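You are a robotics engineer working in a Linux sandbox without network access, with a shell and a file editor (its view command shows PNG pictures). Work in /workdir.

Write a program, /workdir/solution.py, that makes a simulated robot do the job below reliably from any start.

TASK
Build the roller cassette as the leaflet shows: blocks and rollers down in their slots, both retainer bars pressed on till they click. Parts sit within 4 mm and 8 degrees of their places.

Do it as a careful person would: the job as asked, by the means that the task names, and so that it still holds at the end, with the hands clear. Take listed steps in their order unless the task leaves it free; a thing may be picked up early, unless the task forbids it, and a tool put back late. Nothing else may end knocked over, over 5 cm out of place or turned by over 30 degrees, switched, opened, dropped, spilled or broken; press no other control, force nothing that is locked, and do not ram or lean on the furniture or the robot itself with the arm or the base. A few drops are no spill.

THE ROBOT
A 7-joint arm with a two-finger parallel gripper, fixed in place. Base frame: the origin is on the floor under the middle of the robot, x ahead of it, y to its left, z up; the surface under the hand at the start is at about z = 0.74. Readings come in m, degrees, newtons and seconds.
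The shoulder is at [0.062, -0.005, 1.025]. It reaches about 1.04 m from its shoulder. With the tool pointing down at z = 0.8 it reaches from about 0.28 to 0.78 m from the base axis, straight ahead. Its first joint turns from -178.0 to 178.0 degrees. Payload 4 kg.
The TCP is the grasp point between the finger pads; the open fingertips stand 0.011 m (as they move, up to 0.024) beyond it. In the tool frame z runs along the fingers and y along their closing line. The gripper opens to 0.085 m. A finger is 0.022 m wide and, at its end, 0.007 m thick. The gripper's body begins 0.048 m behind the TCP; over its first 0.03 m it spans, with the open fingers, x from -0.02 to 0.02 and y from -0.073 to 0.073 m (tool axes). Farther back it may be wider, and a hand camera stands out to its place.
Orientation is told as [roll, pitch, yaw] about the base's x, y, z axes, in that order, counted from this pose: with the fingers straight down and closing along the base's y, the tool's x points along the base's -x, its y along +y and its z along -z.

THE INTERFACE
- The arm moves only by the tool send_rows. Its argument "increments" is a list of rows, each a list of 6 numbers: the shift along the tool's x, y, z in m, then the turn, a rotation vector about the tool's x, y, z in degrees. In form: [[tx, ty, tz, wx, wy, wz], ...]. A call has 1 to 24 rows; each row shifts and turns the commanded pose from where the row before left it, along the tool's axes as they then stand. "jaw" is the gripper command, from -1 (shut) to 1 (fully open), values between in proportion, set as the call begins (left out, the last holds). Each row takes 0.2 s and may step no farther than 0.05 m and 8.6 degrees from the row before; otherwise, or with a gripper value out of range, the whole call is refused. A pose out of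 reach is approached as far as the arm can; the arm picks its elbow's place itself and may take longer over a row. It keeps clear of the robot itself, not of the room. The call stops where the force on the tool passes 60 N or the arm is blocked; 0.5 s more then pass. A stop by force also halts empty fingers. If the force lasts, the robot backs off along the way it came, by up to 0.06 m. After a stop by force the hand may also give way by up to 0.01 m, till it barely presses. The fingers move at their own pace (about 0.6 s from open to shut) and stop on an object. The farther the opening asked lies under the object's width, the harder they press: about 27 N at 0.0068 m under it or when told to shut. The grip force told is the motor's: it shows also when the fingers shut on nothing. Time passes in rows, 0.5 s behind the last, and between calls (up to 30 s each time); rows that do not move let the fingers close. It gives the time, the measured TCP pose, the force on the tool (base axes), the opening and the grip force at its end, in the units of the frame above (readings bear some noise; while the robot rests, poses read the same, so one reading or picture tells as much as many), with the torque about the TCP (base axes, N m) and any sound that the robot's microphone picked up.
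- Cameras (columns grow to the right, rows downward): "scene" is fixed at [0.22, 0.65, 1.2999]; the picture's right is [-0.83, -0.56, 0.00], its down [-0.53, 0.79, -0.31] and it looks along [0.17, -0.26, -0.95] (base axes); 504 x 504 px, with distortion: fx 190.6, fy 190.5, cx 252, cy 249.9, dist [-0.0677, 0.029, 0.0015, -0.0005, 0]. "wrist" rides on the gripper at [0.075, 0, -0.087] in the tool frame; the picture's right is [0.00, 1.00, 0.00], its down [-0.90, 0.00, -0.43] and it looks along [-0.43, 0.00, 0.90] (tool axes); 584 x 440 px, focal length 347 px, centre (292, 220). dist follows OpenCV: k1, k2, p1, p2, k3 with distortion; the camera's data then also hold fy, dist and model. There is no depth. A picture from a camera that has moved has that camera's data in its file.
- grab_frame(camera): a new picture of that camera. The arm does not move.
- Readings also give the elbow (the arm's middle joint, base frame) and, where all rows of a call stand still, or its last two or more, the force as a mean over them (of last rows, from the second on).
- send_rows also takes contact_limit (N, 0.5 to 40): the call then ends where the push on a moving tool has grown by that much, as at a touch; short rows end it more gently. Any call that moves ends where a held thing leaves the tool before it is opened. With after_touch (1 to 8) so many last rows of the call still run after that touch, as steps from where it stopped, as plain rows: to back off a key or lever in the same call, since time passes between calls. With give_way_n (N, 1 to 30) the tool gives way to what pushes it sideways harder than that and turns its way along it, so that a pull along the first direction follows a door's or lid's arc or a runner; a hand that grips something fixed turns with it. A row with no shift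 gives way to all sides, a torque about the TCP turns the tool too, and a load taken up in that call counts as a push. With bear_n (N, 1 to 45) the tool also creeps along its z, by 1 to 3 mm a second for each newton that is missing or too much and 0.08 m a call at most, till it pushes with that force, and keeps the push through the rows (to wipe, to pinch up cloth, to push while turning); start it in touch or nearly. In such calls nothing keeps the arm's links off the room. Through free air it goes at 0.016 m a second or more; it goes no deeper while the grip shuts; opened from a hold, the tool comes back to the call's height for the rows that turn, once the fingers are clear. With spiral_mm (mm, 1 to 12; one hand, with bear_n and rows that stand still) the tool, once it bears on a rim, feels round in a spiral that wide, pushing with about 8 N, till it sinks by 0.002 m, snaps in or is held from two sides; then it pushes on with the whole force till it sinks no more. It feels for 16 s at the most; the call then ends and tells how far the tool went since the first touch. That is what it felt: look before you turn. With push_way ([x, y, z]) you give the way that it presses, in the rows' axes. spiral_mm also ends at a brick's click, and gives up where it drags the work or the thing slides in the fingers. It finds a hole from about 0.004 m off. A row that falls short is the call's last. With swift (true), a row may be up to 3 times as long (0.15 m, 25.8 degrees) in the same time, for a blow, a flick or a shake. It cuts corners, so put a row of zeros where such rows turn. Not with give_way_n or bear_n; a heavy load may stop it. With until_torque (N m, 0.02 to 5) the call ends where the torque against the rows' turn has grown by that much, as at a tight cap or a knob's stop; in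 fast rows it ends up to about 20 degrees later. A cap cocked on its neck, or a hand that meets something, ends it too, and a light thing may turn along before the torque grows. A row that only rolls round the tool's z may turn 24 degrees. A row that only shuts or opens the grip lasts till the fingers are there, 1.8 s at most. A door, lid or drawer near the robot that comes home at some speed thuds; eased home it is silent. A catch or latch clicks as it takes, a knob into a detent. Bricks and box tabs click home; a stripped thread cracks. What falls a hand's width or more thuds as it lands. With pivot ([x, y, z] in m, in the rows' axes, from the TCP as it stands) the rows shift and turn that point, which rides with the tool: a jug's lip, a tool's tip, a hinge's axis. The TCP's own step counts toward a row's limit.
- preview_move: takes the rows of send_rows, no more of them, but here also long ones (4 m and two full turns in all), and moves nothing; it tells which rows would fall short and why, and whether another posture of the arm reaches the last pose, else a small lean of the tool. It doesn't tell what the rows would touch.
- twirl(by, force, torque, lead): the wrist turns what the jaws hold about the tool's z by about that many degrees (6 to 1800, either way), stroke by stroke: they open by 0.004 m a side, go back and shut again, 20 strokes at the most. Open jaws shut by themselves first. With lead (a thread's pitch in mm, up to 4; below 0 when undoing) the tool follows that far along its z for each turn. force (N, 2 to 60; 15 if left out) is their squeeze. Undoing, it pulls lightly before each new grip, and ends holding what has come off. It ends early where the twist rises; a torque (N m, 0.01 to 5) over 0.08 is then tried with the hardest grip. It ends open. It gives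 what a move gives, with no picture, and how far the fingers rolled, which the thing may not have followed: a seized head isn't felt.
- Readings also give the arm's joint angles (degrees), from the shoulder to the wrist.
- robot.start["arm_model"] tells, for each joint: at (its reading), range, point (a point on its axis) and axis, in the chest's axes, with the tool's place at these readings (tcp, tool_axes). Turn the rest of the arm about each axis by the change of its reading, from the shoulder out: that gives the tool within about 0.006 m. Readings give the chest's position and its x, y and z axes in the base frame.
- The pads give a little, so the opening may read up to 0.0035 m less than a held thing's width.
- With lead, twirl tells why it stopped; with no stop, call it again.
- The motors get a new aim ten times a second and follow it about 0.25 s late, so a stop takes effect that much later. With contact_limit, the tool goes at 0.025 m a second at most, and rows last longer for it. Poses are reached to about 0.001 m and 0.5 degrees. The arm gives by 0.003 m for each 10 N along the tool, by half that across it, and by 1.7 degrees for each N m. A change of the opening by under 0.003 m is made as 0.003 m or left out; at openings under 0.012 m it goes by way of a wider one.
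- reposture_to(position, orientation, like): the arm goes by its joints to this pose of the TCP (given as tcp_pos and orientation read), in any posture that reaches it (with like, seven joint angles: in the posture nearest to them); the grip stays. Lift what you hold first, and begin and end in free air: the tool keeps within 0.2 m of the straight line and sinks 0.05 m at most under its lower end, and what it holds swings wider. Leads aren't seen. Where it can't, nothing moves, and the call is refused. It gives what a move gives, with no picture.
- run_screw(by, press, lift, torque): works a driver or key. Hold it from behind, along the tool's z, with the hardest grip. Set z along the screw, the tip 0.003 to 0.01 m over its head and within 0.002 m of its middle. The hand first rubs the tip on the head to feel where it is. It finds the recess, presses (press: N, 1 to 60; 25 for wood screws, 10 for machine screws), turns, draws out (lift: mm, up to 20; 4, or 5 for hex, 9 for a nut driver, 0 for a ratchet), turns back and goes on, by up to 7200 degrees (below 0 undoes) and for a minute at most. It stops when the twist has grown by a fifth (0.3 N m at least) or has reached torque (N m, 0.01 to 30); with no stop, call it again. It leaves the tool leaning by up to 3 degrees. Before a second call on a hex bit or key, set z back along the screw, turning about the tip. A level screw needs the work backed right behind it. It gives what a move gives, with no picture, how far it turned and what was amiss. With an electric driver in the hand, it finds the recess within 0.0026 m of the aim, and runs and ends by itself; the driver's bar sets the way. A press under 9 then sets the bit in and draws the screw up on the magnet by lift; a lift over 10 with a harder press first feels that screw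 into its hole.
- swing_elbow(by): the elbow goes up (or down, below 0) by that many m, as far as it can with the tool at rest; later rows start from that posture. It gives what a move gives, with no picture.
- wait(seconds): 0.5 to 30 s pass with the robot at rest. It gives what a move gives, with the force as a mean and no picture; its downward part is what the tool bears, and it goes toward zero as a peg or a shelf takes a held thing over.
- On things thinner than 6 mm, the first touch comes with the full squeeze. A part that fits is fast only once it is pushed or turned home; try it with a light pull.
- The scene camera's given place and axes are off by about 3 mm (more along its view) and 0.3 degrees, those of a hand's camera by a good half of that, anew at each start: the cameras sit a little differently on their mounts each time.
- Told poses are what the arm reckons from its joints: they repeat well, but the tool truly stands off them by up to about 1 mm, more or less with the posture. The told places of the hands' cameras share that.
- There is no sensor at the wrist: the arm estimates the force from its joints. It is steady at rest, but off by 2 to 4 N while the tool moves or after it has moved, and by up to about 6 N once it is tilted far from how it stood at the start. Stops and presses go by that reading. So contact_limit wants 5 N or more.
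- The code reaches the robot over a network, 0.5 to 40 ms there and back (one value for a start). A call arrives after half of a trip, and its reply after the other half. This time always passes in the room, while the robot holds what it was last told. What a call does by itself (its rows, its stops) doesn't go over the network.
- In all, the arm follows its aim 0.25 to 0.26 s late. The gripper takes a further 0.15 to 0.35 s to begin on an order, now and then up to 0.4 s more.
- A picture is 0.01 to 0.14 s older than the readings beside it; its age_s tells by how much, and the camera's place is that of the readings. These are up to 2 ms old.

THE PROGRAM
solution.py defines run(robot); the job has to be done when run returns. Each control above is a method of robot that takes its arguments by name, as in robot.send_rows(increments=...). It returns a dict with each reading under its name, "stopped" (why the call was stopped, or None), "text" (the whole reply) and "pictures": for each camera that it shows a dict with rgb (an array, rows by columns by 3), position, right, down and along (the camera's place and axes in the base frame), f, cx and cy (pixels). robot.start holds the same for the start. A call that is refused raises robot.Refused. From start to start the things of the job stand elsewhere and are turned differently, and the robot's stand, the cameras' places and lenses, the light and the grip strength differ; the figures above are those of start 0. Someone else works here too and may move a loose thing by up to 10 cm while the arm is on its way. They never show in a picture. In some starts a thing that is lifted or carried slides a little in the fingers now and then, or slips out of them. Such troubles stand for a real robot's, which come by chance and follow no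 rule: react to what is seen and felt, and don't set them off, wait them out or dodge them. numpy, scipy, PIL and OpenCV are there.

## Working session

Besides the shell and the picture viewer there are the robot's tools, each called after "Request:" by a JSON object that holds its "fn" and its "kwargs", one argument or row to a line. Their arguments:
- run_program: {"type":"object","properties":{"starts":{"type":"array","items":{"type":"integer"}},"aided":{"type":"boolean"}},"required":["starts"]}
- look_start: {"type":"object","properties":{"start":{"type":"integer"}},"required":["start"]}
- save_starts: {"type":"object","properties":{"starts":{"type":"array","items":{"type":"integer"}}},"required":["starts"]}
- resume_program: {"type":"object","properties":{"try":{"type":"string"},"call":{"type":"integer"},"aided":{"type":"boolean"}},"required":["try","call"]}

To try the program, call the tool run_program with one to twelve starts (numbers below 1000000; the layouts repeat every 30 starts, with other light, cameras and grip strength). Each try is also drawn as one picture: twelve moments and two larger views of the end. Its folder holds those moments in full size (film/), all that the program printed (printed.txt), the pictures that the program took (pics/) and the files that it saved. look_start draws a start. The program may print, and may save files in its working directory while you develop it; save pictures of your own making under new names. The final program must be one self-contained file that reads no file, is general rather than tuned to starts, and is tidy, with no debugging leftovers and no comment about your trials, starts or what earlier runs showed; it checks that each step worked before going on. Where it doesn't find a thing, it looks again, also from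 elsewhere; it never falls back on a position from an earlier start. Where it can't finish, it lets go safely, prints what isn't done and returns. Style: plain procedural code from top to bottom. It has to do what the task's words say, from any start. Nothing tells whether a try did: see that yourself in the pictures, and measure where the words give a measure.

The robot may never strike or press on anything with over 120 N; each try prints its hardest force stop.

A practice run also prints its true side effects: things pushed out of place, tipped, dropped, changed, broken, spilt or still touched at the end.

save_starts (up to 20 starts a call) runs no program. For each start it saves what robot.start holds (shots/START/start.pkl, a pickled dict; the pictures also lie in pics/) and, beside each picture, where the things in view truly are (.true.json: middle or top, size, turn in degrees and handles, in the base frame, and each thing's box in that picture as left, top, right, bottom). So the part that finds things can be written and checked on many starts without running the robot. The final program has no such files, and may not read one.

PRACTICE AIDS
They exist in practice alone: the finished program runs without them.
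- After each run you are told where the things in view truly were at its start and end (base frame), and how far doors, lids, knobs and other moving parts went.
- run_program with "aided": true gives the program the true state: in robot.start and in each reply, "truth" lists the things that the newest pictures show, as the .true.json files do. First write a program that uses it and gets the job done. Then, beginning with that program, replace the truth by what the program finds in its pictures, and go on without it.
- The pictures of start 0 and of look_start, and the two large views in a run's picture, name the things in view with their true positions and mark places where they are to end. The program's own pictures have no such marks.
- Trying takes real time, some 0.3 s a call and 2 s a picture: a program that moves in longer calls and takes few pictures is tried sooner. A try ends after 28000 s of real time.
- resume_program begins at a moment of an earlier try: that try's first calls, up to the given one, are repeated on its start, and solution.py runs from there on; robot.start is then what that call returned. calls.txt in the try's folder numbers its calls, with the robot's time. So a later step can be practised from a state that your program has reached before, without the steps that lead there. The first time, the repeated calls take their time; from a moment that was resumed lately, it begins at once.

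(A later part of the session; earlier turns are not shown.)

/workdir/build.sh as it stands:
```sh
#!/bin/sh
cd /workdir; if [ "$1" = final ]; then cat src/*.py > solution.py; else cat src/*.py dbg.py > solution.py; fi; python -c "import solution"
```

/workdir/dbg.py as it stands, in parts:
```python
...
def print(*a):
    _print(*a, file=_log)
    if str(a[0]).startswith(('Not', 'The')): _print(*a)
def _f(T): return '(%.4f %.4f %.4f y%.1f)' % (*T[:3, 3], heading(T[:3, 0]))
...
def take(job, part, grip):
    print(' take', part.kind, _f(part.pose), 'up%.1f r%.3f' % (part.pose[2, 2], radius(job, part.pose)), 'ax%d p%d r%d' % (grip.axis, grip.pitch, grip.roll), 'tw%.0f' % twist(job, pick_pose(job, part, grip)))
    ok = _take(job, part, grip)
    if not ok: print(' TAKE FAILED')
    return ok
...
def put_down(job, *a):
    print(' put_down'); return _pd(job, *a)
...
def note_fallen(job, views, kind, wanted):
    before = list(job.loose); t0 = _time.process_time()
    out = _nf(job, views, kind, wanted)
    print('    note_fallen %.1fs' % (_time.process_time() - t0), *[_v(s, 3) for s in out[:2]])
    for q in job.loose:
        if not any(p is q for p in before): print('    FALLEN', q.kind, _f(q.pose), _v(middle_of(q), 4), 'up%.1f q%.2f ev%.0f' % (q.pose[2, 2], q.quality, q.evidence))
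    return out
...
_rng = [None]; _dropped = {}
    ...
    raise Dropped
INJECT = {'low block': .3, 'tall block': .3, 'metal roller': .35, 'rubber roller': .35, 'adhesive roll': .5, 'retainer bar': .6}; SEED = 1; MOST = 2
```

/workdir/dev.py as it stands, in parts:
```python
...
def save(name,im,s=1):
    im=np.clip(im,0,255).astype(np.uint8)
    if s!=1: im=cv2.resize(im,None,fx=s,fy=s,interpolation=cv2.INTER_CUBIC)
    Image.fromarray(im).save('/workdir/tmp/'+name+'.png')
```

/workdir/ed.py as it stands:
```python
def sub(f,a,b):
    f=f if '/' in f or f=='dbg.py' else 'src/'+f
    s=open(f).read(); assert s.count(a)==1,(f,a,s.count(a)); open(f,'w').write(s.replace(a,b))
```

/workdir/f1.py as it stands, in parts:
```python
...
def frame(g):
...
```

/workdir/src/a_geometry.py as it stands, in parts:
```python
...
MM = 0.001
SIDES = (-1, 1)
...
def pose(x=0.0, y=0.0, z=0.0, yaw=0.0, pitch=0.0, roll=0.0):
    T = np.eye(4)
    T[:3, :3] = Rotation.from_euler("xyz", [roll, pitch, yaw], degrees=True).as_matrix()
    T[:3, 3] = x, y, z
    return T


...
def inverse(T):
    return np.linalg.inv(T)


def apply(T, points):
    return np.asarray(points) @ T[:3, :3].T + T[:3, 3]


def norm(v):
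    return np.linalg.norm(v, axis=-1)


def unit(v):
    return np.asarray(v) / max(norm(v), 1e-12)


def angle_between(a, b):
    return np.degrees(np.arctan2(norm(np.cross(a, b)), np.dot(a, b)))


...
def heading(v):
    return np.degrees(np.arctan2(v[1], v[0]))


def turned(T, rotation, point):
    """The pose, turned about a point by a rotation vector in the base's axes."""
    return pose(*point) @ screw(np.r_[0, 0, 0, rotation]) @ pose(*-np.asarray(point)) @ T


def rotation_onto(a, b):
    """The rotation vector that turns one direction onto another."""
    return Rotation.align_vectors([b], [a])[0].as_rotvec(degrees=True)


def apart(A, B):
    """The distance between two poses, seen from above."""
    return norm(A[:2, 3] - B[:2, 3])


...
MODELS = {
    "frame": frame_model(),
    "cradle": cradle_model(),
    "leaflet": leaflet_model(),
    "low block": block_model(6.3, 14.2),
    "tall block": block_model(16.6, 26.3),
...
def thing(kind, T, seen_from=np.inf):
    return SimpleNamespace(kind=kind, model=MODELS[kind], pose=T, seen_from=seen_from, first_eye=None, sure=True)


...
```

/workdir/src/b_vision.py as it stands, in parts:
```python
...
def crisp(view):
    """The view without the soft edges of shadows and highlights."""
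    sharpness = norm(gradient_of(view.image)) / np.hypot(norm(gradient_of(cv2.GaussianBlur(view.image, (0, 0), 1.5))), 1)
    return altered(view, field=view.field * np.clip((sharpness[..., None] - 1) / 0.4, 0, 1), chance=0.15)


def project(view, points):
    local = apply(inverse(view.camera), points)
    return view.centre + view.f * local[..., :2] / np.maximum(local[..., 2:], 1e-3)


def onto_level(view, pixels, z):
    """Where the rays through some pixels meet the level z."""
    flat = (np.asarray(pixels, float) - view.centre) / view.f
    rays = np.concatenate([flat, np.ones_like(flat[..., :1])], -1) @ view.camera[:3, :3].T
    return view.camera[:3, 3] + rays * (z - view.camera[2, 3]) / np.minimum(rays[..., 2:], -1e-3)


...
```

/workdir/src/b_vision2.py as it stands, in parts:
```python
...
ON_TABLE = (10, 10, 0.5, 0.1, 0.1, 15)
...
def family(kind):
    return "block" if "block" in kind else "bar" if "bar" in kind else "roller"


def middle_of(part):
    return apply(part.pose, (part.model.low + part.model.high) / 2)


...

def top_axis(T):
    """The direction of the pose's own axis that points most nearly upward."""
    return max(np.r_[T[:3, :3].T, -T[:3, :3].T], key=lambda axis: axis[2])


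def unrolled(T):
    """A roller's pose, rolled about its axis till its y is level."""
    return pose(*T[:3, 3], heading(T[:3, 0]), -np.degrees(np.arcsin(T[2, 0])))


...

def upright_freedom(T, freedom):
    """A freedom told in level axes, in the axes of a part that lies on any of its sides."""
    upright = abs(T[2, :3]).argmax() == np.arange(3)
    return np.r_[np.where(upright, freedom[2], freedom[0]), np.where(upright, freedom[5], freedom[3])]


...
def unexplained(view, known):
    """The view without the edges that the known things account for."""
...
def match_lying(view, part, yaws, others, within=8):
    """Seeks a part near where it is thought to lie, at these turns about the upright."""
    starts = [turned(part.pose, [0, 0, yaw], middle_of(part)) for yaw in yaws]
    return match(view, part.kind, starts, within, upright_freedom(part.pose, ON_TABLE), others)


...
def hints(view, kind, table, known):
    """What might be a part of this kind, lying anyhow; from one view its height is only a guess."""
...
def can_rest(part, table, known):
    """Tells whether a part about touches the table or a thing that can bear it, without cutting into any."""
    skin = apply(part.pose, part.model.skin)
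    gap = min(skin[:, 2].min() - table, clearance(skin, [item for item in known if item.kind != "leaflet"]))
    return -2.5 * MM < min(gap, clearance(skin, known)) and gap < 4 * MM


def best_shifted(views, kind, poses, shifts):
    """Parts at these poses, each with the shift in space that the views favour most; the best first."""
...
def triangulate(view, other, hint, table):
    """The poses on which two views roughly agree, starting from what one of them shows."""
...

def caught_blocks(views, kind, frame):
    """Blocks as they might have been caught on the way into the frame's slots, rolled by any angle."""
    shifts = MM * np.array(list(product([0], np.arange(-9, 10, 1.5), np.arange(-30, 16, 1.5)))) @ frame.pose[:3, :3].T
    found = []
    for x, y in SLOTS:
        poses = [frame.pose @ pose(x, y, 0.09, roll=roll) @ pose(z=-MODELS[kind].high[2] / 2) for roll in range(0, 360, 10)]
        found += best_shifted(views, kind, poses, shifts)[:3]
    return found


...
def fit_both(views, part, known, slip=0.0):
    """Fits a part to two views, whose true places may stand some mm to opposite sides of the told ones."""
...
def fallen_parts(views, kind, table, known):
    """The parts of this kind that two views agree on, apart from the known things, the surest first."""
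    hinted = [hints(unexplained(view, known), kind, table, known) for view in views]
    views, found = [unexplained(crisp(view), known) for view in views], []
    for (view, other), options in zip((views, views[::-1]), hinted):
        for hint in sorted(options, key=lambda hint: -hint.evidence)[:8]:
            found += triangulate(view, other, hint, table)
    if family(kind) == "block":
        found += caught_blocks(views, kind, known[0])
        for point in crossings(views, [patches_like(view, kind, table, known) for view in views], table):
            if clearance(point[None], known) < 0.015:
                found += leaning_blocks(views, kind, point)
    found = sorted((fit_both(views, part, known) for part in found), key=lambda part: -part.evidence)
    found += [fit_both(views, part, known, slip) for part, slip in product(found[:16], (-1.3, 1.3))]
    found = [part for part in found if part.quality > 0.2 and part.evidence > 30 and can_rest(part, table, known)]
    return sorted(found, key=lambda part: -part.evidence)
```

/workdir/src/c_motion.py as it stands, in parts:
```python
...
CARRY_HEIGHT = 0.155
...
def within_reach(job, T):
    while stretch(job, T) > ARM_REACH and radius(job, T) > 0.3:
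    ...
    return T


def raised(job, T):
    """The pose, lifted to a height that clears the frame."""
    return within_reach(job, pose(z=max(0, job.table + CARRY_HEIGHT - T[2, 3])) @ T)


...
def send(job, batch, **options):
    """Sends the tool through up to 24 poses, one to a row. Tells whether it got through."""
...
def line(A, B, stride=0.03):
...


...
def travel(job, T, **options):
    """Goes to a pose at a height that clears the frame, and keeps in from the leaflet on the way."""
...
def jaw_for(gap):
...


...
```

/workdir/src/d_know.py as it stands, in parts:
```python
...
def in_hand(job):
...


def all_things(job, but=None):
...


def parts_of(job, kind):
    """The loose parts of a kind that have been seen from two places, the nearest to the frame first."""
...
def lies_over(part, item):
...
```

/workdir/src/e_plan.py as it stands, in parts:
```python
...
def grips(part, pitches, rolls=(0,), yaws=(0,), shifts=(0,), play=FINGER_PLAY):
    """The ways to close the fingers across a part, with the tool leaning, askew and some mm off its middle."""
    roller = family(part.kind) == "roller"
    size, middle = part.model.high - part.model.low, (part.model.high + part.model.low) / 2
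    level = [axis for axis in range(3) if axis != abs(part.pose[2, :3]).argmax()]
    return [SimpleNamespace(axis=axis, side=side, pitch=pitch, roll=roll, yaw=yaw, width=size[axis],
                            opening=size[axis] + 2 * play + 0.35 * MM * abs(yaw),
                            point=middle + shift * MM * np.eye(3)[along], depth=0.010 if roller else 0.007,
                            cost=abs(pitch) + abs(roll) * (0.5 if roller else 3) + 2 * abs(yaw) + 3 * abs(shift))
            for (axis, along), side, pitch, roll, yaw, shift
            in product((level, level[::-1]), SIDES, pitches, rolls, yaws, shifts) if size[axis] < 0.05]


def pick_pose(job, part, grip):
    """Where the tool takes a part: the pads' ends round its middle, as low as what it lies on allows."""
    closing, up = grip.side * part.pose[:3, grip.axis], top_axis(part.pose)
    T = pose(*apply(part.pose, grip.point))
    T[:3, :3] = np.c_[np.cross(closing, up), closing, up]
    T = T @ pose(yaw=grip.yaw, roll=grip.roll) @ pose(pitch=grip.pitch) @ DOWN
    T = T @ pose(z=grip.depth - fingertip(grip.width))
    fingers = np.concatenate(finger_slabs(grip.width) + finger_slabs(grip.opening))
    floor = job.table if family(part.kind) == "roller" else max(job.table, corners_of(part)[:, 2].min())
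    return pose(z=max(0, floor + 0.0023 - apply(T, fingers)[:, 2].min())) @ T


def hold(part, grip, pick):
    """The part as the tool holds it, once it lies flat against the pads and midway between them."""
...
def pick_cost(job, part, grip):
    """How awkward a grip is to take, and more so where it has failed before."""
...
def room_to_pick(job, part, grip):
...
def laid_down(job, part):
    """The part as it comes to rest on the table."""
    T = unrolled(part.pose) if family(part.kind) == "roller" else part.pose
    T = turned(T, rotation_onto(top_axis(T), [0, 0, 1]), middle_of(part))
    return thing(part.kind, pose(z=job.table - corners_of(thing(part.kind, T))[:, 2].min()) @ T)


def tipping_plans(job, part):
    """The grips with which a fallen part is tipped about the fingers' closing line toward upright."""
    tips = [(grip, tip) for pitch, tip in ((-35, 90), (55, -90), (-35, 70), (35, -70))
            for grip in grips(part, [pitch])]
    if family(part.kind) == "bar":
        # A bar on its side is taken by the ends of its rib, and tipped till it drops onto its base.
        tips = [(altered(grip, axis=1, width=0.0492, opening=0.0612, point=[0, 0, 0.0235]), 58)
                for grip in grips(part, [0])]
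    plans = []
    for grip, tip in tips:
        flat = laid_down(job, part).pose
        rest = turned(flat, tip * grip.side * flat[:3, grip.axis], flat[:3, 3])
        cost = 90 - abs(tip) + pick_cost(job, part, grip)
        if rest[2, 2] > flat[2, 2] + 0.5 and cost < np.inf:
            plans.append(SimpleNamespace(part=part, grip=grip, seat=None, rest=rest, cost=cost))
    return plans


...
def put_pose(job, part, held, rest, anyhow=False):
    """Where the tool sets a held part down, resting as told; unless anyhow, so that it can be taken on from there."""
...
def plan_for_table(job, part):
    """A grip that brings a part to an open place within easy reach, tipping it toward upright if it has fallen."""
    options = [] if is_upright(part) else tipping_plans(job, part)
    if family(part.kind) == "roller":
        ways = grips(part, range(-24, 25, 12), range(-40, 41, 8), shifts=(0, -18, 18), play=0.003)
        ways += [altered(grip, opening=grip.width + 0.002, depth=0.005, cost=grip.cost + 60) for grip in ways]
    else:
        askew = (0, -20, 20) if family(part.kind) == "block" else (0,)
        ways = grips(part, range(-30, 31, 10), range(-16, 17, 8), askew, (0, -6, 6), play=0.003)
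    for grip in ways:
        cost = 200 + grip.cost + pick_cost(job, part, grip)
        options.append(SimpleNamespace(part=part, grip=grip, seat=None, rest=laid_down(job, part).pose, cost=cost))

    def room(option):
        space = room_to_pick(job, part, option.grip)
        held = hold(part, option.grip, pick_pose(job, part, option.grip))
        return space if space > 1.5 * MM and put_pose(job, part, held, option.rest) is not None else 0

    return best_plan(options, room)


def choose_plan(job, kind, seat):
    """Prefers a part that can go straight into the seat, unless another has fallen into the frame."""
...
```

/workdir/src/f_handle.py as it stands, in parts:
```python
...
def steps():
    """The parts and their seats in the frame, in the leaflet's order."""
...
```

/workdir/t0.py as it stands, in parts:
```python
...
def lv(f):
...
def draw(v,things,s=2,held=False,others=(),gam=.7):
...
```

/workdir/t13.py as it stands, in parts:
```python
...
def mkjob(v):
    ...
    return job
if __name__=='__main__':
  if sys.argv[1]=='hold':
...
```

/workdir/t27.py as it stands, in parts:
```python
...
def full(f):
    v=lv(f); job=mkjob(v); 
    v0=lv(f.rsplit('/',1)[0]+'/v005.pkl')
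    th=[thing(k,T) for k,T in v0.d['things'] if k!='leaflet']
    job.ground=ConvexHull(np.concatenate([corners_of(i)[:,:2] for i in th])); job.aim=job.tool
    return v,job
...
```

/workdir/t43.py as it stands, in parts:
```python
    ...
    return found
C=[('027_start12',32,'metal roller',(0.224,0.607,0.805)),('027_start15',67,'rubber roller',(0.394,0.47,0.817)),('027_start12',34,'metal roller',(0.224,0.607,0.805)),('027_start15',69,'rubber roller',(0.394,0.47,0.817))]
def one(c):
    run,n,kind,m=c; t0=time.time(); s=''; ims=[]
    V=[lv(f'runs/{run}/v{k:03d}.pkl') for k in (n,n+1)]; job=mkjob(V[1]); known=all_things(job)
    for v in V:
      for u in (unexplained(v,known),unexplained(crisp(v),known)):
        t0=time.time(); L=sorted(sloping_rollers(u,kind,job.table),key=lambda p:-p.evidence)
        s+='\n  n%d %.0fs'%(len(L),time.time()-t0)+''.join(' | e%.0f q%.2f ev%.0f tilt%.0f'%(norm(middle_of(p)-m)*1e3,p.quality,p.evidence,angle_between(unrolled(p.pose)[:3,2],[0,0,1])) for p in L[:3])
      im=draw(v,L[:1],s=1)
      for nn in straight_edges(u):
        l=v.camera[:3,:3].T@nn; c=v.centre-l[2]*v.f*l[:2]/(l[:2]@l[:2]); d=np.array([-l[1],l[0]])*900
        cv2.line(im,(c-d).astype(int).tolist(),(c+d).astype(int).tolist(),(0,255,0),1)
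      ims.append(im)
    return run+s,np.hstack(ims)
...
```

View /workdir/tmp/m.png

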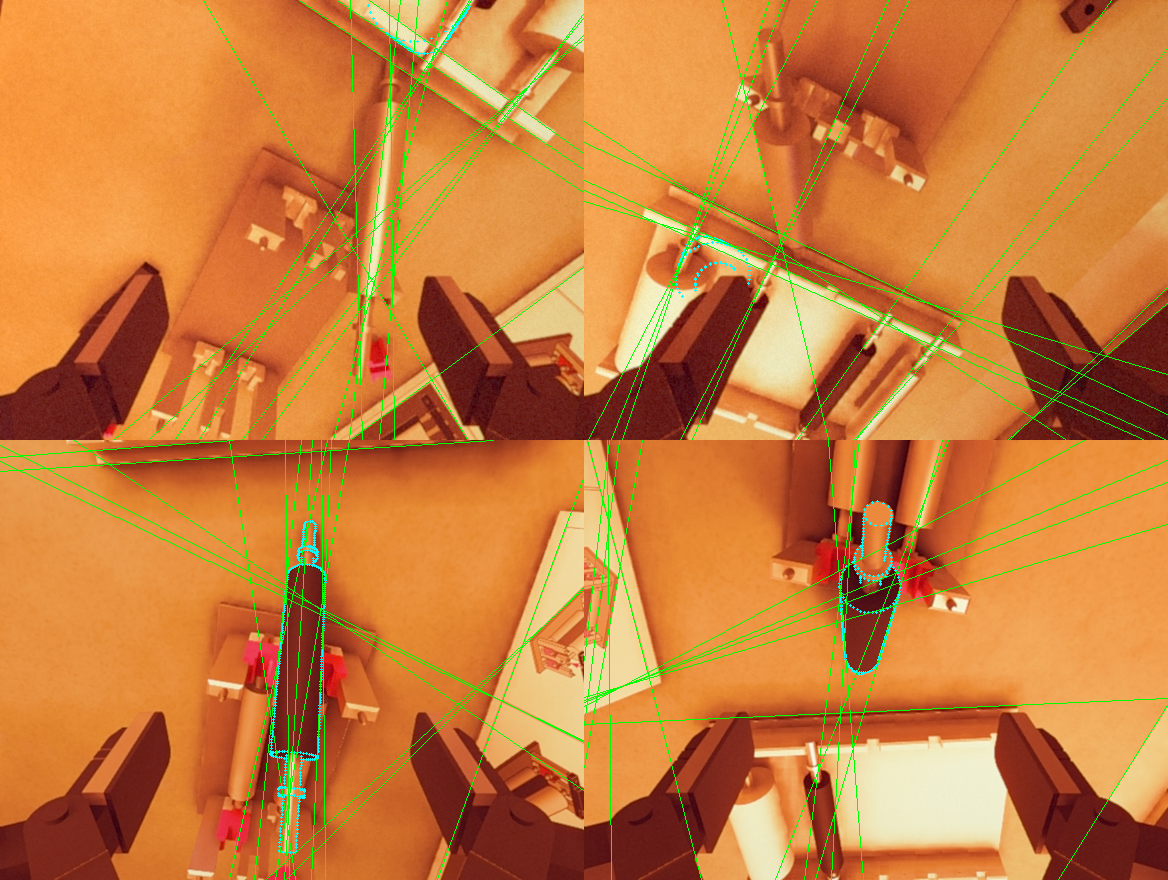

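```bash
cd /workdir && cat > t44.py <<'E'
from t13 import *
import multiprocessing as mp
def propped_up(views, hint, table):
    """Steeply leaning rollers with one end on the table, which the first view would show along the hint's line."""
    a, b = onto_level(views[0], project(views[0], apply(hint.pose, [[-0.05, 0, 0], [0.05, 0, 0]])), table + 0.004)
    along = unit(b - a)
    across = unit(np.cross(along, views[0].camera[:3, 3] - a))
    start = pose(*(a + b) / 2, heading(along))
    poses = [turned(start @ pose(x), slope * across, apply(start, [x, 0, 0])) @ pose(np.sign(slope) * hint.model.high[0])
             for x, slope in product((-0.15,-0.05, 0.05,0.15), range(-66, 67, 6)) if abs(slope) > 20]
    shifts = MM * np.array([x * along + y * across for x, y in product(range(-50, 51, 4), range(-12, 13, 2))])
    return best_shifted(views, hint.kind, poses, shifts)[:4]
C=[('027_start12',32,'metal roller',(0.224,0.607,0.805)),('027_start15',67,'rubber roller',(0.394,0.47,0.817)),('027_start12',34,'metal roller',(0.224,0.607,0.805)),('027_start15',69,'rubber roller',(0.394,0.47,0.817))]
def one(c):
    run,n,kind,m=c; t0=time.time(); s=''; ims=[]
    V=[lv(f'runs/{run}/v{k:03d}.pkl') for k in (n,n+1)]; job=mkjob(V[1]); known=all_things(job)
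    U=[unexplained(crisp(v),known) for v in V]
    def rep(F): return ''.join('\n    e%.0f q%.2f ev%.0f tilt%.0f rest%d'%(norm(middle_of(p)-m)*1e3,p.quality,p.evidence,angle_between(unrolled(p.pose)[:3,2],[0,0,1]),can_rest(p,job.table,known)) for p in F)
    poses=[pose(*m,y,p) for y in range(0,360,3) for p in range(30,56,3)]
    B=best_shifted(U,kind,poses,MM*np.array(list(product((-1,0,1),repeat=3))))[:3]
    s+='\n  true'+rep([fit_both(U,p,known,sl) for p in B[:1] for sl in (-1.3,0,1.3)]); L=[]
    for v,u in zip(V,(U,U[::-1])):
        H=sorted(hints(unexplained(v,known),kind,job.table,known),key=lambda h:-h.evidence); t0=time.time()
        s+='\n  '
        for h in H[:8]:
            P=propped_up(u,h,job.table); L+=P; s+=' %.0f'%min(norm(middle_of(p)-m)*1e3 for p in P)
        s+=' %.0fs'%(time.time()-t0)
    F=sorted((fit_both(U,p,known) for p in L),key=lambda p:-p.evidence)
    F+=[fit_both(U,p,known,sl) for p,sl in product(F[:8],(-1.3,1.3))]; F.sort(key=lambda p:-p.evidence)
    return run+s+rep(F[:3]),np.hstack([draw(v,F[:1],s=1) for v in V])
if __name__=='__main__':
    R=mp.Pool(2).map(one,C)
    for s,_ in R: print(s)
    save('m',np.vstack([i for _,i in R[:2]]))
E
export OMP_NUM_THREADS=1 OPENBLAS_NUM_THREADS=1; python t44.py | head -50
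```

```text
027_start12
  true
    e2 q0.12 ev8 tilt37 rest1
    e2 q0.39 ev137 tilt36 rest1
    e1 q0.21 ev43 tilt36 rest1
   65 3 4 49 5 100 35 3 7s
   146 187 206 185 180 174 165 190 5s
    e4 q0.29 ev89 tilt38 rest1
    e3 q0.24 ev69 tilt39 rest1
    e2 q0.15 ev60 tilt39 rest1
027_start15
  true
    e1 q0.30 ev80 tilt50 rest1
    e1 q0.50 ev202 tilt50 rest1
    e2 q0.14 ev89 tilt50 rest1
   28 3 14 69 94 67 2 26 5s
   248 236 248 259 254 267 260 239 4s
    e2 q0.05 ev71 tilt49 rest1
    e5 q0.25 ev64 tilt55 rest1
    e1 q0.27 ev64 tilt49 rest1
027_start12
  true
    e2 q0.10 ev26 tilt36 rest1
    e2 q0.17 ev77 tilt36 rest1
    e2 q0.16 ev75 tilt36 rest1
   149 206 192 199 160 115 144 185 3s
   9 6 8 195 199 10 218 6 5s
    e6 q0.04 ev39 tilt44 rest1
    e7 q0.03 ev38 tilt44 rest1
    e7 q0.04 ev38 tilt43 rest1
027_start15
  true
    e2 q0.17 ev61 tilt50 rest1
    e1 q0.57 ev173 tilt50 rest1
    e3 q0.17 ev78 tilt49 rest1
   236 227 251 261 234 261 233 263 5s
   60 79 89 107 2 65 244 25 7s
    e1 q0.57 ev173 tilt50 rest1
    e3 q0.26 ev90 tilt53 rest1
    e4 q0.20 ev77 tilt52 rest1
```

```bash
cd /workdir && python - <<'E'
s=open('t44.py').read()
s=s.replace('''    return best_shifted(views, hint.kind, poses, shifts)[:4]
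''','''    rough = unrolled(best_shifted(views, hint.kind, poses, shifts)[0].pose)
    poses = [rough @ pose(yaw=yaw, pitch=pitch) for yaw, pitch in product(range(-4, 5), range(-6, 7, 2))]
    return best_shifted(views, hint.kind, poses, MM * np.array(list(product(np.arange(-6, 6.1, 1.5), repeat=3))))[:3]
''')
open('t44.py','w').write(s)
E
export OMP_NUM_THREADS=1 OPENBLAS_NUM_THREADS=1; python t44.py | grep -v -A0 "^  true" | head -50
```

```text
027_start12
--
    e2 q0.12 ev8 tilt37 rest1
    e2 q0.39 ev137 tilt36 rest1
    e1 q0.21 ev43 tilt36 rest1
   57 16 1 52 1 101 104 2 31s
   218 200 223 221 242 222 216 191 15s
    e2 q0.37 ev136 tilt36 rest1
    e2 q0.38 ev136 tilt36 rest1
    e2 q0.37 ev135 tilt36 rest1
027_start15
--
    e1 q0.30 ev80 tilt50 rest1
    e1 q0.50 ev202 tilt50 rest1
    e2 q0.14 ev89 tilt50 rest1
   82 11 7 77 91 91 1 77 24s
   244 230 243 253 260 261 263 239 14s
    e1 q0.50 ev202 tilt50 rest1
    e1 q0.50 ev202 tilt50 rest1
    e1 q0.50 ev202 tilt50 rest1
027_start12
--
    e2 q0.10 ev26 tilt36 rest1
    e2 q0.17 ev77 tilt36 rest1
    e2 q0.16 ev75 tilt36 rest1
   191 217 197 232 226 118 212 227 13s
   8 22 2 266 259 4 213 4 23s
    e3 q0.22 ev82 tilt35 rest1
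    e3 q0.21 ev82 tilt35 rest1
    e3 q0.21 ev81 tilt35 rest1
027_start15
--
    e2 q0.17 ev61 tilt50 rest1
    e1 q0.57 ev173 tilt50 rest1
    e3 q0.17 ev78 tilt49 rest1
   253 258 247 278 265 266 228 274 17s
   108 114 91 114 1 63 354 21 29s
    e1 q0.57 ev173 tilt50 rest1
    e1 q0.57 ev173 tilt50 rest1
    e1 q0.57 ev173 tilt50 rest1
```

```bash
cd /workdir && grep -n "top_axis\|upright_freedom" src/*.py && cat > e1.py <<'E'
from ed import sub
sub('b_vision2.py','''def top_axis(T):
    """The direction of the pose's own axis that points most nearly upward."""
    return max(np.r_[T[:3, :3].T, -T[:3, :3].T], key=lambda axis: axis[2])
''','''def standing_axis(part):
    """Which of a part's axes stands most nearly upright; a long part does not stay on end."""
    return np.argmax(abs(part.pose[2, :3]) * (part.model.high - part.model.low < 0.05))


def upward(part):
    axis = part.pose[:3, standing_axis(part)]
    return axis * np.sign(axis[2])
''')
sub('b_vision2.py','''def upright_freedom(T, freedom):
    """A freedom told in level axes, in the axes of a part that lies on any of its sides."""
    upright = abs(T[2, :3]).argmax() == np.arange(3)
''','''def upright_freedom(part, freedom):
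    """A freedom told in level axes, in the axes of a part that lies on any of its sides."""
    upright = standing_axis(part) == np.arange(3)
''')
sub('b_vision2.py','upright_freedom(part.pose, ON_TABLE)','upright_freedom(part, ON_TABLE)')
sub('b_vision2.py','''def caught_blocks(''','''def propped_rollers(views, hint, table):
    """Rollers that lean steeply with one end on the table, and that the first view would show along a hint's line."""
    a, b = onto_level(views[0], project(views[0], apply(hint.pose, [[-0.05, 0, 0], [0.05, 0, 0]])), table + 0.004)
    along = unit(b - a)
    across = unit(np.cross(along, views[0].camera[:3, 3] - a))
    feet = [pose(*(a + b) / 2 + x * along, heading(along)) for x in (-0.15, -0.05, 0.05, 0.15)]
    poses = [turned(foot, side * slope * across, foot[:3, 3]) @ pose(side * hint.model.high[0])
             for foot, side, slope in product(feet, SIDES, range(24, 67, 6))]
    shifts = MM * np.array([x * along + y * across for x, y in product(range(-50, 51, 4), range(-12, 13, 2))])
    rough = unrolled(best_shifted(views, hint.kind, poses, shifts)[0].pose)
    poses = [rough @ pose(yaw=yaw, pitch=pitch) for yaw, pitch in product(np.arange(-3, 4, 1.5), range(-6, 7, 2))]
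    return best_shifted(views, hint.kind, poses, MM * np.array(list(product(range(-6, 7, 2), repeat=3))))[:3]


def caught_blocks(''')
sub('b_vision2.py','''            found += triangulate(view, other, hint, table)
''','''            found += triangulate(view, other, hint, table)
            if family(kind) == "roller" and apart(hint.pose, known[0].pose) < 0.22:
                found += propped_rollers((view, other), hint, table)
''')
sub('e_plan.py','if axis != abs(part.pose[2, :3]).argmax()]','if axis != standing_axis(part)]')
sub('e_plan.py','grip.axis], top_axis(part.pose)','grip.axis], upward(part)')
sub('e_plan.py','''    T = unrolled(part.pose) if family(part.kind) == "roller" else part.pose
    T = turned(T, rotation_onto(top_axis(T), [0, 0, 1]), middle_of(part))
''','''    T = unrolled(part.pose) if family(part.kind) == "roller" else part.pose
    T = turned(T, rotation_onto(upward(thing(part.kind, T)), [0, 0, 1]), middle_of(part))
''')
sub('e_plan.py','''    if family(part.kind) == "bar":
        # A bar on its side''','''    if family(part.kind) == "bar" and standing_axis(part) == 2:
        # A bar on its back is turned end over end, till it drops onto its base.
        tips = [(grip, tip) for pitch, tip in ((55, -110), (65, -110), (-35, 110))
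                for grip in grips(part, [pitch], shifts=(-20, 0, 20))]
    elif family(part.kind) == "bar":
        # A bar on its side''')
sub('e_plan.py','ways = grips(part, range(-24, 25, 12), range(-40, 41, 8)','ways = grips(part, range(-36, 37, 12), range(-40, 41, 8)')
sub('c_motion.py','''    """The pose, lifted to a height that clears the frame."""
    return within_reach(job, pose(z=max(0, job.table + CARRY_HEIGHT - T[2, 3])) @ T)
''','''    """The pose, lifted to a height at which the hand and what it holds clear the frame."""
    lowest = apply(T @ job.held.offset, MODELS[job.held.kind].skin)[:, 2].min() if job.held else np.inf
    return within_reach(job, pose(z=max(0, job.table + CARRY_HEIGHT - min(T[2, 3], lowest + 0.045))) @ T)
''')
E
python e1.py && export OMP_NUM_THREADS=1 OPENBLAS_NUM_THREADS=1; python t42.py start1 | grep -v hints | head; cat > t45.py <<'E'
from t27 import *
def show(job,kind,seat):
    t0=time.time(); plan=choose_plan(job,kind,seat); print('plan %.1fs'%(time.time()-t0), None if plan is None else ({k:(v if np.isscalar(v) else np.round(v,3).tolist()) for k,v in vars(plan.grip).items()}, 'seat' if plan.seat is not None else plan.rest[2,:3].round(2), plan.cost))
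    if plan: print('  tool z', pick_pose(job,plan.part,plan.grip)[:3,2].round(2))
    return plan
for run,n,kind in (('027_start20',91,'retainer bar'),('027_start12',32,'metal roller'),('027_start15',67,'rubber roller')):
    V=[lv(f'runs/{run}/v{k:03d}.pkl') for k in (n,n+1)]; v,job=full(f'runs/{run}/v{n+1:03d}.pkl'); job.held=None
    job.loose=[p for p in job.loose if p.kind!=kind or lies_over(p,job.cradle)]
    note_fallen(job,V,kind,len(parts_of(job,kind))+1); part=job.loose[-1]; print(run,part.kind,part.pose.round(3)[:3].tolist())
    job.loose=[p for p in job.loose if p.kind!=kind or p is part]
    show(job,kind,steps()[len(job.placed)][1])
E
python t45.py | head -20
```

```text
src/b_vision2.py:28:def top_axis(T):
src/b_vision2.py:45:def upright_freedom(T, freedom):
src/b_vision2.py:137:    return match(view, part.kind, starts, within, upright_freedom(part.pose, ON_TABLE), others)
src/e_plan.py:45:    closing, up = grip.side * part.pose[:3, grip.axis], top_axis(part.pose)
src/e_plan.py:133:    T = turned(T, rotation_onto(top_axis(T), [0, 0, 1]), middle_of(part))
027_start12 47s
   e2 q0.37 ev136 tilt36
   e2 q0.37 ev135 tilt36
   e2 q0.37 ev135 tilt36
027_start15 42s
   e1 q0.50 ev202 tilt50
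   e1 q0.50 ev202 tilt50
   e1 q0.35 ev163 tilt50Traceback (most recent call last):
  File "/workdir/t45.py", line 7, in <module>
    V=[lv(f'runs/{run}/v{k:03d}.pkl') for k in (n,n+1)]; v,job=full(f'runs/{run}/v{n+1:03d}.pkl'); job.held=None
                                                               ~~~~^^^^^^^^^^^^^^^^^^^^^^^^^^^^^^
  File "/workdir/t27.py", line 7, in full
    job.ground=ConvexHull(np.concatenate([corners_of(i)[:,:2] for i in th])); job.aim=job.tool
                          ~~~~~~~~~~~~~~^^^^^^^^^^^^^^^^^^^^^^^^^^^^^^^^^^^
ValueError: need at least one array to concatenate
```

```bash
cd /workdir && python - <<'E'
s=open('t27.py').read()
s=s.replace("v0=lv(f.rsplit('/',1)[0]+'/v005.pkl')","v0=next(u for u in (lv(g) for g in sorted(glob.glob(f.rsplit('/',1)[0]+'/v0*.pkl'))) if u.d['tag']=='take')")
open('t27.py','w').write(s)
E
export OMP_NUM_THREADS=1 OPENBLAS_NUM_THREADS=1; python t45.py | head -20
```

```text
027_start20 retainer bar [[-0.054, 0.999, 0.003, 0.47], [0.999, 0.054, 0.009, 0.432], [0.008, 0.004, -1.0, 0.757]]
plan 0.7s ({'axis': 0, 'side': -1, 'pitch': 0, 'roll': 0, 'yaw': 0, 'width': np.float64(0.016), 'opening': np.float64(0.022), 'point': [0.0, 0.0, 0.009], 'depth': 0.007, 'cost': 0}, array([-0., -0., -1.]), np.float64(202.07813019037624))
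  tool z [ 0.    0.01 -1.  ]
027_start12 metal roller [[-0.733, -0.429, -0.528, 0.224], [0.348, -0.903, 0.25, 0.607], [-0.584, -0.0, 0.811, 0.803]]
plan 1.2s ({'axis': 1, 'side': -1, 'pitch': 0, 'roll': 0, 'yaw': 0, 'width': np.float64(0.0237), 'opening': np.float64(0.035699999999999996), 'point': [0.0, 0.0, 0.0], 'depth': 0.01, 'cost': 0.0}, 'seat', np.float64(0.16491182219163392))
  tool z [ 0.53 -0.25 -0.81]
027_start15 rubber roller [[-0.489, -0.655, -0.577, 0.394], [0.423, -0.756, 0.499, 0.47], [-0.763, -0.0, 0.647, 0.816]]
plan 3.7s ({'axis': 1, 'side': -1, 'pitch': 0, 'roll': 4, 'yaw': 0, 'width': np.float64(0.0237), 'opening': np.float64(0.035699999999999996), 'point': [0.0, 0.0, 0.0], 'depth': 0.01, 'cost': 2.0}, 'seat', np.float64(2.463136802049775))
  tool z [ 0.62 -0.45 -0.65]
```

```bash
cd /workdir && python - <<'E'
s=open('dbg.py').read()
i=s.index("INJECT = {'low")
s=s[:i]+'''_ins2 = insert
_mode_rng = np.random.default_rng(5); _did = []
def insert(job, seat):
    kind = job.held.kind
    if _rng[0] is None: _rng[0] = np.random.default_rng(int(job.robot.start['pictures']['wrist']['rgb'].sum()) % 100000 + SEED)
    rng = _rng[0]
    if MODE and len(job.placed) not in _did and family(kind) == 'roller':
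        _did.append(len(job.placed))
        s = rng.choice([-1, 1])
        where = pose(s * (0.085 + rng.uniform(0.005, 0.05)), rng.uniform(-.03, .03), 0.13, rng.uniform(-30, 30)) @ pose(yaw=heading(seat[:3, 0]))
        travel(job, within_reach(job, job.frame.pose @ where @ inverse(job.held.offset)))
        print('    INJECT drop', kind, _f(job.tool))
        send(job, [job.aim], jaw=jaw_for(job.held.width + 0.008)); send(job, [job.aim] * 2); send(job, [job.aim], jaw=-1)
        raise Dropped
    if MODE and len(job.placed) not in _did and family(kind) == 'bar':
        _did.append(len(job.placed))
        put_down(job, laid_down(job, in_hand(job)[0]).pose); part = job.loose[-1]
        ways = [(g, tip) for p, tip in ((55, -110), (65, -110)) for g in grips(part, [p], shifts=(-20, 20))]
        for g, tip in sorted(ways, key=lambda w: pick_cost(job, part, w[0])):
            rest = turned(part.pose, tip * g.side * part.pose[:3, g.axis], part.pose[:3, 3])
            if pick_cost(job, part, g) < np.inf and room_to_pick(job, part, g) > 2 * MM and put_pose(job, part, hold(part, g, pick_pose(job, part, g)), rest) is not None:
                print('    INJECT flip', kind)
                if take(job, part, g): put_down(job, rest)
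                break
        return False
    return _ins2(job, seat)
_steps = steps
def steps():
    return _steps()[:6] + _steps()[-2:] if MODE else _steps()
MODE = 1
INJECT = {}; SEED = 1; MOST = 2
'''
open('dbg.py','w').write(s)
E
./build.sh; rm -f log.txt
```

```text
(no output)
```

Request:
{"fn": "run_program", "kwargs": {
  "starts": [1,4,8,12]
}}

```text
start 1: the program ran to its end; ended at 2050 s after 605 calls; force stops 0; side effects: none; picture: runs/028_start1/film.png
truly, at the start (base frame, m): cassette frame middle [0.559, 0.057, 0.787], turned -168.0 degrees; low bearing block middle [0.396, 0.098, 0.747], turned -36.0 degrees; low bearing block middle [0.435, -0.263, 0.747], turned 156.0 degrees; low bearing block middle [0.619, -0.138, 0.747], turned 115.0 degrees; low bearing block middle [0.719, -0.241, 0.747], turned -113.0 degrees; tall bearing block middle [0.74, -0.192, 0.753], turned 135.0 degrees; tall bearing block middle [0.532, -0.353, 0.753], turned 80.0 degrees; tall bearing block middle [0.549, -0.057, 0.753], turned 2.0 degrees; tall bearing block middle [0.624, -0.231, 0.753], turned 121.0 degrees; metal roller middle [0.463, 0.337, 0.77], turned -75.0 degrees; rubber roller middle [0.511, 0.35, 0.77], turned -75.0 degrees; metal roller middle [0.559, 0.364, 0.77], turned -75.0 degrees; rubber roller middle [0.607, 0.377, 0.77], turned -75.0 degrees; adhesive roll middle [0.665, 0.393, 0.77], turned -75.0 degrees; retainer bar middle [0.514, -0.266, 0.749], turned 112.0 degrees; retainer bar middle [0.58, -0.37, 0.749], turned -1.0 degrees
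truly, at the end (base frame, m): cassette frame middle [0.559, 0.057, 0.787], turned -168.0 degrees; low bearing block middle [0.48, 0.019, 0.761], turned 12.0 degrees; low bearing block middle [0.472, 0.06, 0.761], turned -168.0 degrees; low bearing block middle [0.646, 0.054, 0.761], turned -168.0 degrees; tall bearing block middle [0.74, -0.192, 0.753], turned 135.0 degrees; tall bearing block middle [0.532, -0.353, 0.753], turned 80.0 degrees; tall bearing block middle [0.549, -0.057, 0.753], turned 2.0 degrees; tall bearing block middle [0.624, -0.231, 0.753], turned 121.0 degrees; metal roller middle [0.7, 0.163, 0.752], turned 133.0 degrees; rubber roller middle [0.511, 0.35, 0.77], turned -75.0 degrees; metal roller middle [0.564, 0.036, 0.764], turned -168.0 degrees; rubber roller middle [0.607, 0.377, 0.77], turned -75.0 degrees; adhesive roll middle [0.665, 0.393, 0.77], turned -75.0 degrees; retainer bar middle [0.514, -0.266, 0.749], turned 112.0 degrees; retainer bar middle [0.58, -0.37, 0.749], turned -1.0 degrees
Not finished: a metal roller was not found. Still to be fitted: metal roller, retainer bar, retainer bar.

start 4: the program ran to its end; ended at 757 s after 450 calls; force stops 0; side effects: none; picture: runs/028_start4/film.png
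truly, at the start (base frame, m): cassette frame middle [0.335, 0.455, 0.787], turned 101.0 degrees; low bearing block middle [0.532, 0.381, 0.747], turned 79.0 degrees; low bearing block middle [0.575, 0.188, 0.747], turned -77.0 degrees; low bearing block middle [0.478, 0.189, 0.747], turned -95.0 degrees; low bearing block middle [0.458, 0.132, 0.747], turned 126.0 degrees; tall bearing block middle [0.169, 0.402, 0.753], turned 77.0 degrees; tall bearing block middle [0.673, 0.431, 0.753], turned 85.0 degrees; tall bearing block middle [0.418, 0.583, 0.753], turned 167.0 degrees; tall bearing block middle [0.625, 0.374, 0.753], turned -120.0 degrees; metal roller middle [0.08, 0.601, 0.77], turned -38.0 degrees; rubber roller middle [0.111, 0.641, 0.77], turned -38.0 degrees; metal roller middle [0.142, 0.68, 0.77], turned -38.0 degrees; rubber roller middle [0.173, 0.719, 0.77], turned -38.0 degrees; adhesive roll middle [0.21, 0.766, 0.77], turned -38.0 degrees; retainer bar middle [0.6, 0.093, 0.749], turned 143.0 degrees; retainer bar middle [0.557, 0.272, 0.749], turned -74.0 degrees
truly, at the end (base frame, m): cassette frame middle [0.335, 0.455, 0.787], turned 101.0 degrees; low bearing block middle [0.339, 0.543, 0.761], turned -79.0 degrees; low bearing block middle [0.298, 0.535, 0.761], turned 101.0 degrees; tall bearing block middle [0.169, 0.402, 0.753], turned 77.0 degrees; tall bearing block middle [0.673, 0.431, 0.753], turned 85.0 degrees; tall bearing block middle [0.418, 0.583, 0.753], turned 167.0 degrees; tall bearing block middle [0.625, 0.374, 0.753], turned -120.0 degrees; metal roller middle [0.356, 0.46, 0.764], turned -79.0 degrees; rubber roller middle [0.111, 0.641, 0.77], turned -38.0 degrees; metal roller middle [0.314, 0.451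, 0.764], turned -79.0 degrees; rubber roller middle [0.173, 0.719, 0.77], turned -38.0 degrees; adhesive roll middle [0.21, 0.766, 0.77], turned -38.0 degrees; retainer bar middle [0.319, 0.538, 0.835], turned 101.0 degrees; retainer bar middle [0.352, 0.372, 0.835], turned -79.0 degrees; roller cradle middle [0.148, 0.687, 0.756], turned -38.0 degrees; leaflet middle [0.575, 0.689, 0.873], turned -52.0 degrees
The cassette is built.

start 8: the program ran to its end; ended at 1061 s after 369 calls; force stops 0; side effects: cassette steel on the floor; picture: runs/028_start8/film.png
truly, at the start (base frame, m): cassette frame middle [0.37, 0.422, 0.787], turned -145.0 degrees; low bearing block middle [0.57, 0.084, 0.747], turned 110.0 degrees; low bearing block middle [0.524, 0.26, 0.747], turned -164.0 degrees; low bearing block middle [0.488, 0.535, 0.747], turned -26.0 degrees; low bearing block middle [0.74, 0.194, 0.747], turned 17.0 degrees; tall bearing block middle [0.658, 0.372, 0.753], turned 147.0 degrees; tall bearing block middle [0.543, 0.497, 0.753], turned 5.0 degrees; tall bearing block middle [0.47, 0.342, 0.753], turned -128.0 degrees; tall bearing block middle [0.718, 0.028, 0.753], turned 103.0 degrees; metal roller middle [0.105, 0.602, 0.77], turned -73.0 degrees; rubber roller middle [0.153, 0.617, 0.77], turned -73.0 degrees; metal roller middle [0.201, 0.632, 0.77], turned -73.0 degrees; rubber roller middle [0.248, 0.647, 0.77], turned -73.0 degrees; adhesive roll middle [0.305, 0.664, 0.77], turned -73.0 degrees; retainer bar middle [0.798, 0.269, 0.749], turned -58.0 degrees; retainer bar middle [0.582, 0.183, 0.749], turned -101.0 degrees
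truly, at the end (base frame, m): cassette frame middle [0.37, 0.423, 0.787], turned -145.0 degrees; low bearing block middle [0.452, 0.454, 0.761], turned -146.0 degrees; low bearing block middle [0.428, 0.489, 0.761], turned 35.0 degrees; tall bearing block middle [0.658, 0.372, 0.753], turned 147.0 degrees; tall bearing block middle [0.543, 0.497, 0.753], turned 5.0 degrees; tall bearing block middle [0.47, 0.342, 0.753], turned -128.0 degrees; tall bearing block middle [0.718, 0.028, 0.753], turned 103.0 degrees; metal roller middle [0.105, 0.602, 0.77], turned -73.0 degrees; rubber roller middle [0.153, 0.617, 0.77], turned -73.0 degrees; rubber roller middle [0.248, 0.647, 0.77], turned -73.0 degrees; adhesive roll middle [0.305, 0.664, 0.77], turned -73.0 degrees; retainer bar middle [0.798, 0.269, 0.749], turned -58.0 degrees; retainer bar middle [0.582, 0.183, 0.749], turned -101.0 degrees
Not finished: a metal roller was not found. Still to be fitted: metal roller, metal roller, retainer bar, retainer bar.

start 12: the program ran to its end; ended at 1107 s after 361 calls; force stops 0; side effects: none; picture: runs/028_start12/film.png
truly, at the start (base frame, m): cassette frame middle [0.312, 0.511, 0.787], turned -43.0 degrees; low bearing block middle [0.454, 0.437, 0.747], turned -96.0 degrees; low bearing block middle [0.496, 0.129, 0.747], turned 109.0 degrees; low bearing block middle [0.339, 0.227, 0.747], turned 64.0 degrees; low bearing block middle [0.234, 0.301, 0.747], turned 60.0 degrees; tall bearing block middle [0.525, 0.329, 0.753], turned -50.0 degrees; tall bearing block middle [0.507, 0.223, 0.753], turned 177.0 degrees; tall bearing block middle [0.424, 0.296, 0.753], turned -174.0 degrees; tall bearing block middle [0.408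, 0.589, 0.753], turned -91.0 degrees; metal roller middle [-0.008, 0.611, 0.77], turned -45.0 degrees; rubber roller middle [0.027, 0.647, 0.77], turned -45.0 degrees; metal roller middle [0.062, 0.682, 0.77], turned -45.0 degrees; rubber roller middle [0.097, 0.718, 0.77], turned -45.0 degrees; adhesive roll middle [0.139, 0.76, 0.77], turned -45.0 degrees; retainer bar middle [0.291, 0.378, 0.749], turned 30.0 degrees; retainer bar middle [0.413, 0.208, 0.749], turned -140.0 degrees
truly, at the end (base frame, m): cassette frame middle [0.312, 0.511, 0.787], turned -43.0 degrees; low bearing block middle [0.388, 0.469, 0.761], turned -43.0 degrees; low bearing block middle [0.235, 0.554, 0.761], turned 137.0 degrees; low bearing block middle [0.264, 0.585, 0.761], turned 137.0 degrees; low bearing block middle [0.36, 0.438, 0.761], turned 137.0 degrees; tall bearing block middle [0.629, 0.306, 0.753], turned -40.0 degrees; tall bearing block middle [0.507, 0.223, 0.753], turned 177.0 degrees; tall bearing block middle [0.425, 0.292, 0.753], turned -168.0 degrees; tall bearing block middle [0.408, 0.589, 0.753], turned -91.0 degrees; metal roller middle [-0.008, 0.611, 0.77], turned -45.0 degrees; rubber roller middle [0.027, 0.647, 0.77], turned -45.0 degrees; metal roller middle [0.622, 0.371, 0.752], turned -101.0 degrees; rubber roller middle [0.097, 0.718, 0.77], turned -45.0 degrees; adhesive roll middle [0.139, 0.761, 0.77], turned -45.0 degrees; retainer bar middle [0.291, 0.378, 0.749], turned 30.0 degrees; retainer bar middle [0.413, 0.208, 0.749], turned -140.0 degrees
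Not finished: a metal roller was not found. Still to be fitted: metal roller, metal roller, retainer bar, retainer bar.
```

```bash
cd /workdir && for s in 1 12; do echo == $s; awk '/INJECT/{f=1} f' runs/028_start$s/log.txt | grep -v "lower\|set_jaw\|hold\|frame ok" | cut -c1-125 | awk '/look_round/{printf "%s ",$2; next} {print}' | tail -48; done
```

```text
== 1
    GONE metal roller (0.7476 0.1804 0.7811 y98.4)
 TAKE FAILED
 SEARCH metal roller 1 0
v053 v054     note_fallen 51.2s [0.754 0.126] [0.754 0.126]
v055 v056     note_fallen 50.0s [0.745 0.187] [0.745 0.188]
    FALLEN metal roller (0.7362 0.1932 0.8233 y113.6) [0.7362 0.1932 0.8233] up0.5 q0.36 ev55
 SEARCH done
 plan 2.0s seat
 take metal roller (0.7355 0.1949 0.8243 y113.8) up0.5 r0.703 ax1 p0 r16 tw124
  look v057 take t=879 J [-18 86 -51 21 -8 92 110] dev-7
    GONE metal roller (0.7355 0.1949 0.8243 y113.8)
 TAKE FAILED
 SEARCH metal roller 1 0
v058 v059     note_fallen 49.6s [0.753 0.125] [0.753 0.126]
v060 v061     note_fallen 57.6s [0.738 0.180] [0.738 0.181]
v062 v063     note_fallen 67.7s [0.753 0.126] [0.753 0.126]
v064 v065     note_fallen 33.3s
v066 v067     note_fallen 46.8s
    FALLEN metal roller (0.7408 0.1241 0.7578 y91.2) [0.7408 0.1241 0.7578] up1.0 q0.36 ev65
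 SEARCH done
 plan 5.5s seat
 take metal roller (0.7435 0.1237 0.7578 y89.9) up1.0 r0.694 ax1 p0 r24 tw51
  look v068 take t=1101 J [12 48 -11 81 41 37 44] dev-6
    INJECT drop metal roller (0.6757 0.1125 0.8839 y-12.0)
 SEARCH metal roller 1 0
v069 v070     note_fallen 50.3s [0.692 0.157] [0.692 0.157]
v071 v072     note_fallen 63.5s
v073 v074     note_fallen 57.6s [0.775 0.187]
v075 v076     note_fallen 40.0s [0.790 0.274]
v077 v078     note_fallen 62.5s
v079 v080     note_fallen 53.2s [0.697 0.161] [0.696 0.161]
v081 v082     note_fallen 47.0s
v083 v084     note_fallen 64.2s
v085 v086     note_fallen 24.2s
v087 v088     note_fallen 23.3s
v089 v090     note_fallen 41.7s [0.697 0.161] [0.697 0.161]
v091 v092     note_fallen 46.8s
v093 v094     note_fallen 23.1s
v095 v096     note_fallen 23.2s
v097 v098     note_fallen 64.5s [0.699 0.163] [0.699 0.163]
v099 v100     note_fallen 37.6s
v101 v102     note_fallen 39.4s
v103 v104     note_fallen 59.8s
v105 v106     note_fallen 36.5s
v107 v108     note_fallen 35.8s
v109 v110     note_fallen 49.4s
v111 v112     note_fallen 43.3s
Not finished: a metal roller was not found. Still to be fitted: metal roller, retainer bar, retainer bar.
== 12
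    INJECT drop metal roller (0.3716 0.4349 0.8822 y109.6)
 SEARCH metal roller 2 1
v026 v027     note_fallen 26.5s
v028 v029     note_fallen 37.0s
v030 v031     note_fallen 19.8s
v032 v033     note_fallen 30.2s [0.615 0.371] [0.615 0.371]
    NEW tall block (0.6288 0.3055 0.7385 y141.0) up1.0 q0.58
v034 v035     note_fallen 33.0s [0.617 0.372] [0.617 0.372]
v036 v037     note_fallen 31.9s
v038 v039     note_fallen 20.9s
v040 v041     note_fallen 23.7s
v042 v043     note_fallen 19.3s
v044 v045     note_fallen 23.0s [0.617 0.372] [0.616 0.372]
v046 v047     note_fallen 17.8s
v048 v049     note_fallen 23.8s
v050 v051     note_fallen 16.1s
v052 v053     note_fallen 21.5s
v054 v055     note_fallen 19.5s
v056 v057     note_fallen 14.7s
v058 v059     note_fallen 17.7s
v060 v061     note_fallen 20.7s
v062 v063     note_fallen 23.2s
v064 v065     note_fallen 22.9s
v066 v067     note_fallen 23.9s
Not finished: a metal roller was not found. Still to be fitted: metal roller, metal roller, retainer bar, retainer bar.
```

View /workdir/runs/028_start12/film.png

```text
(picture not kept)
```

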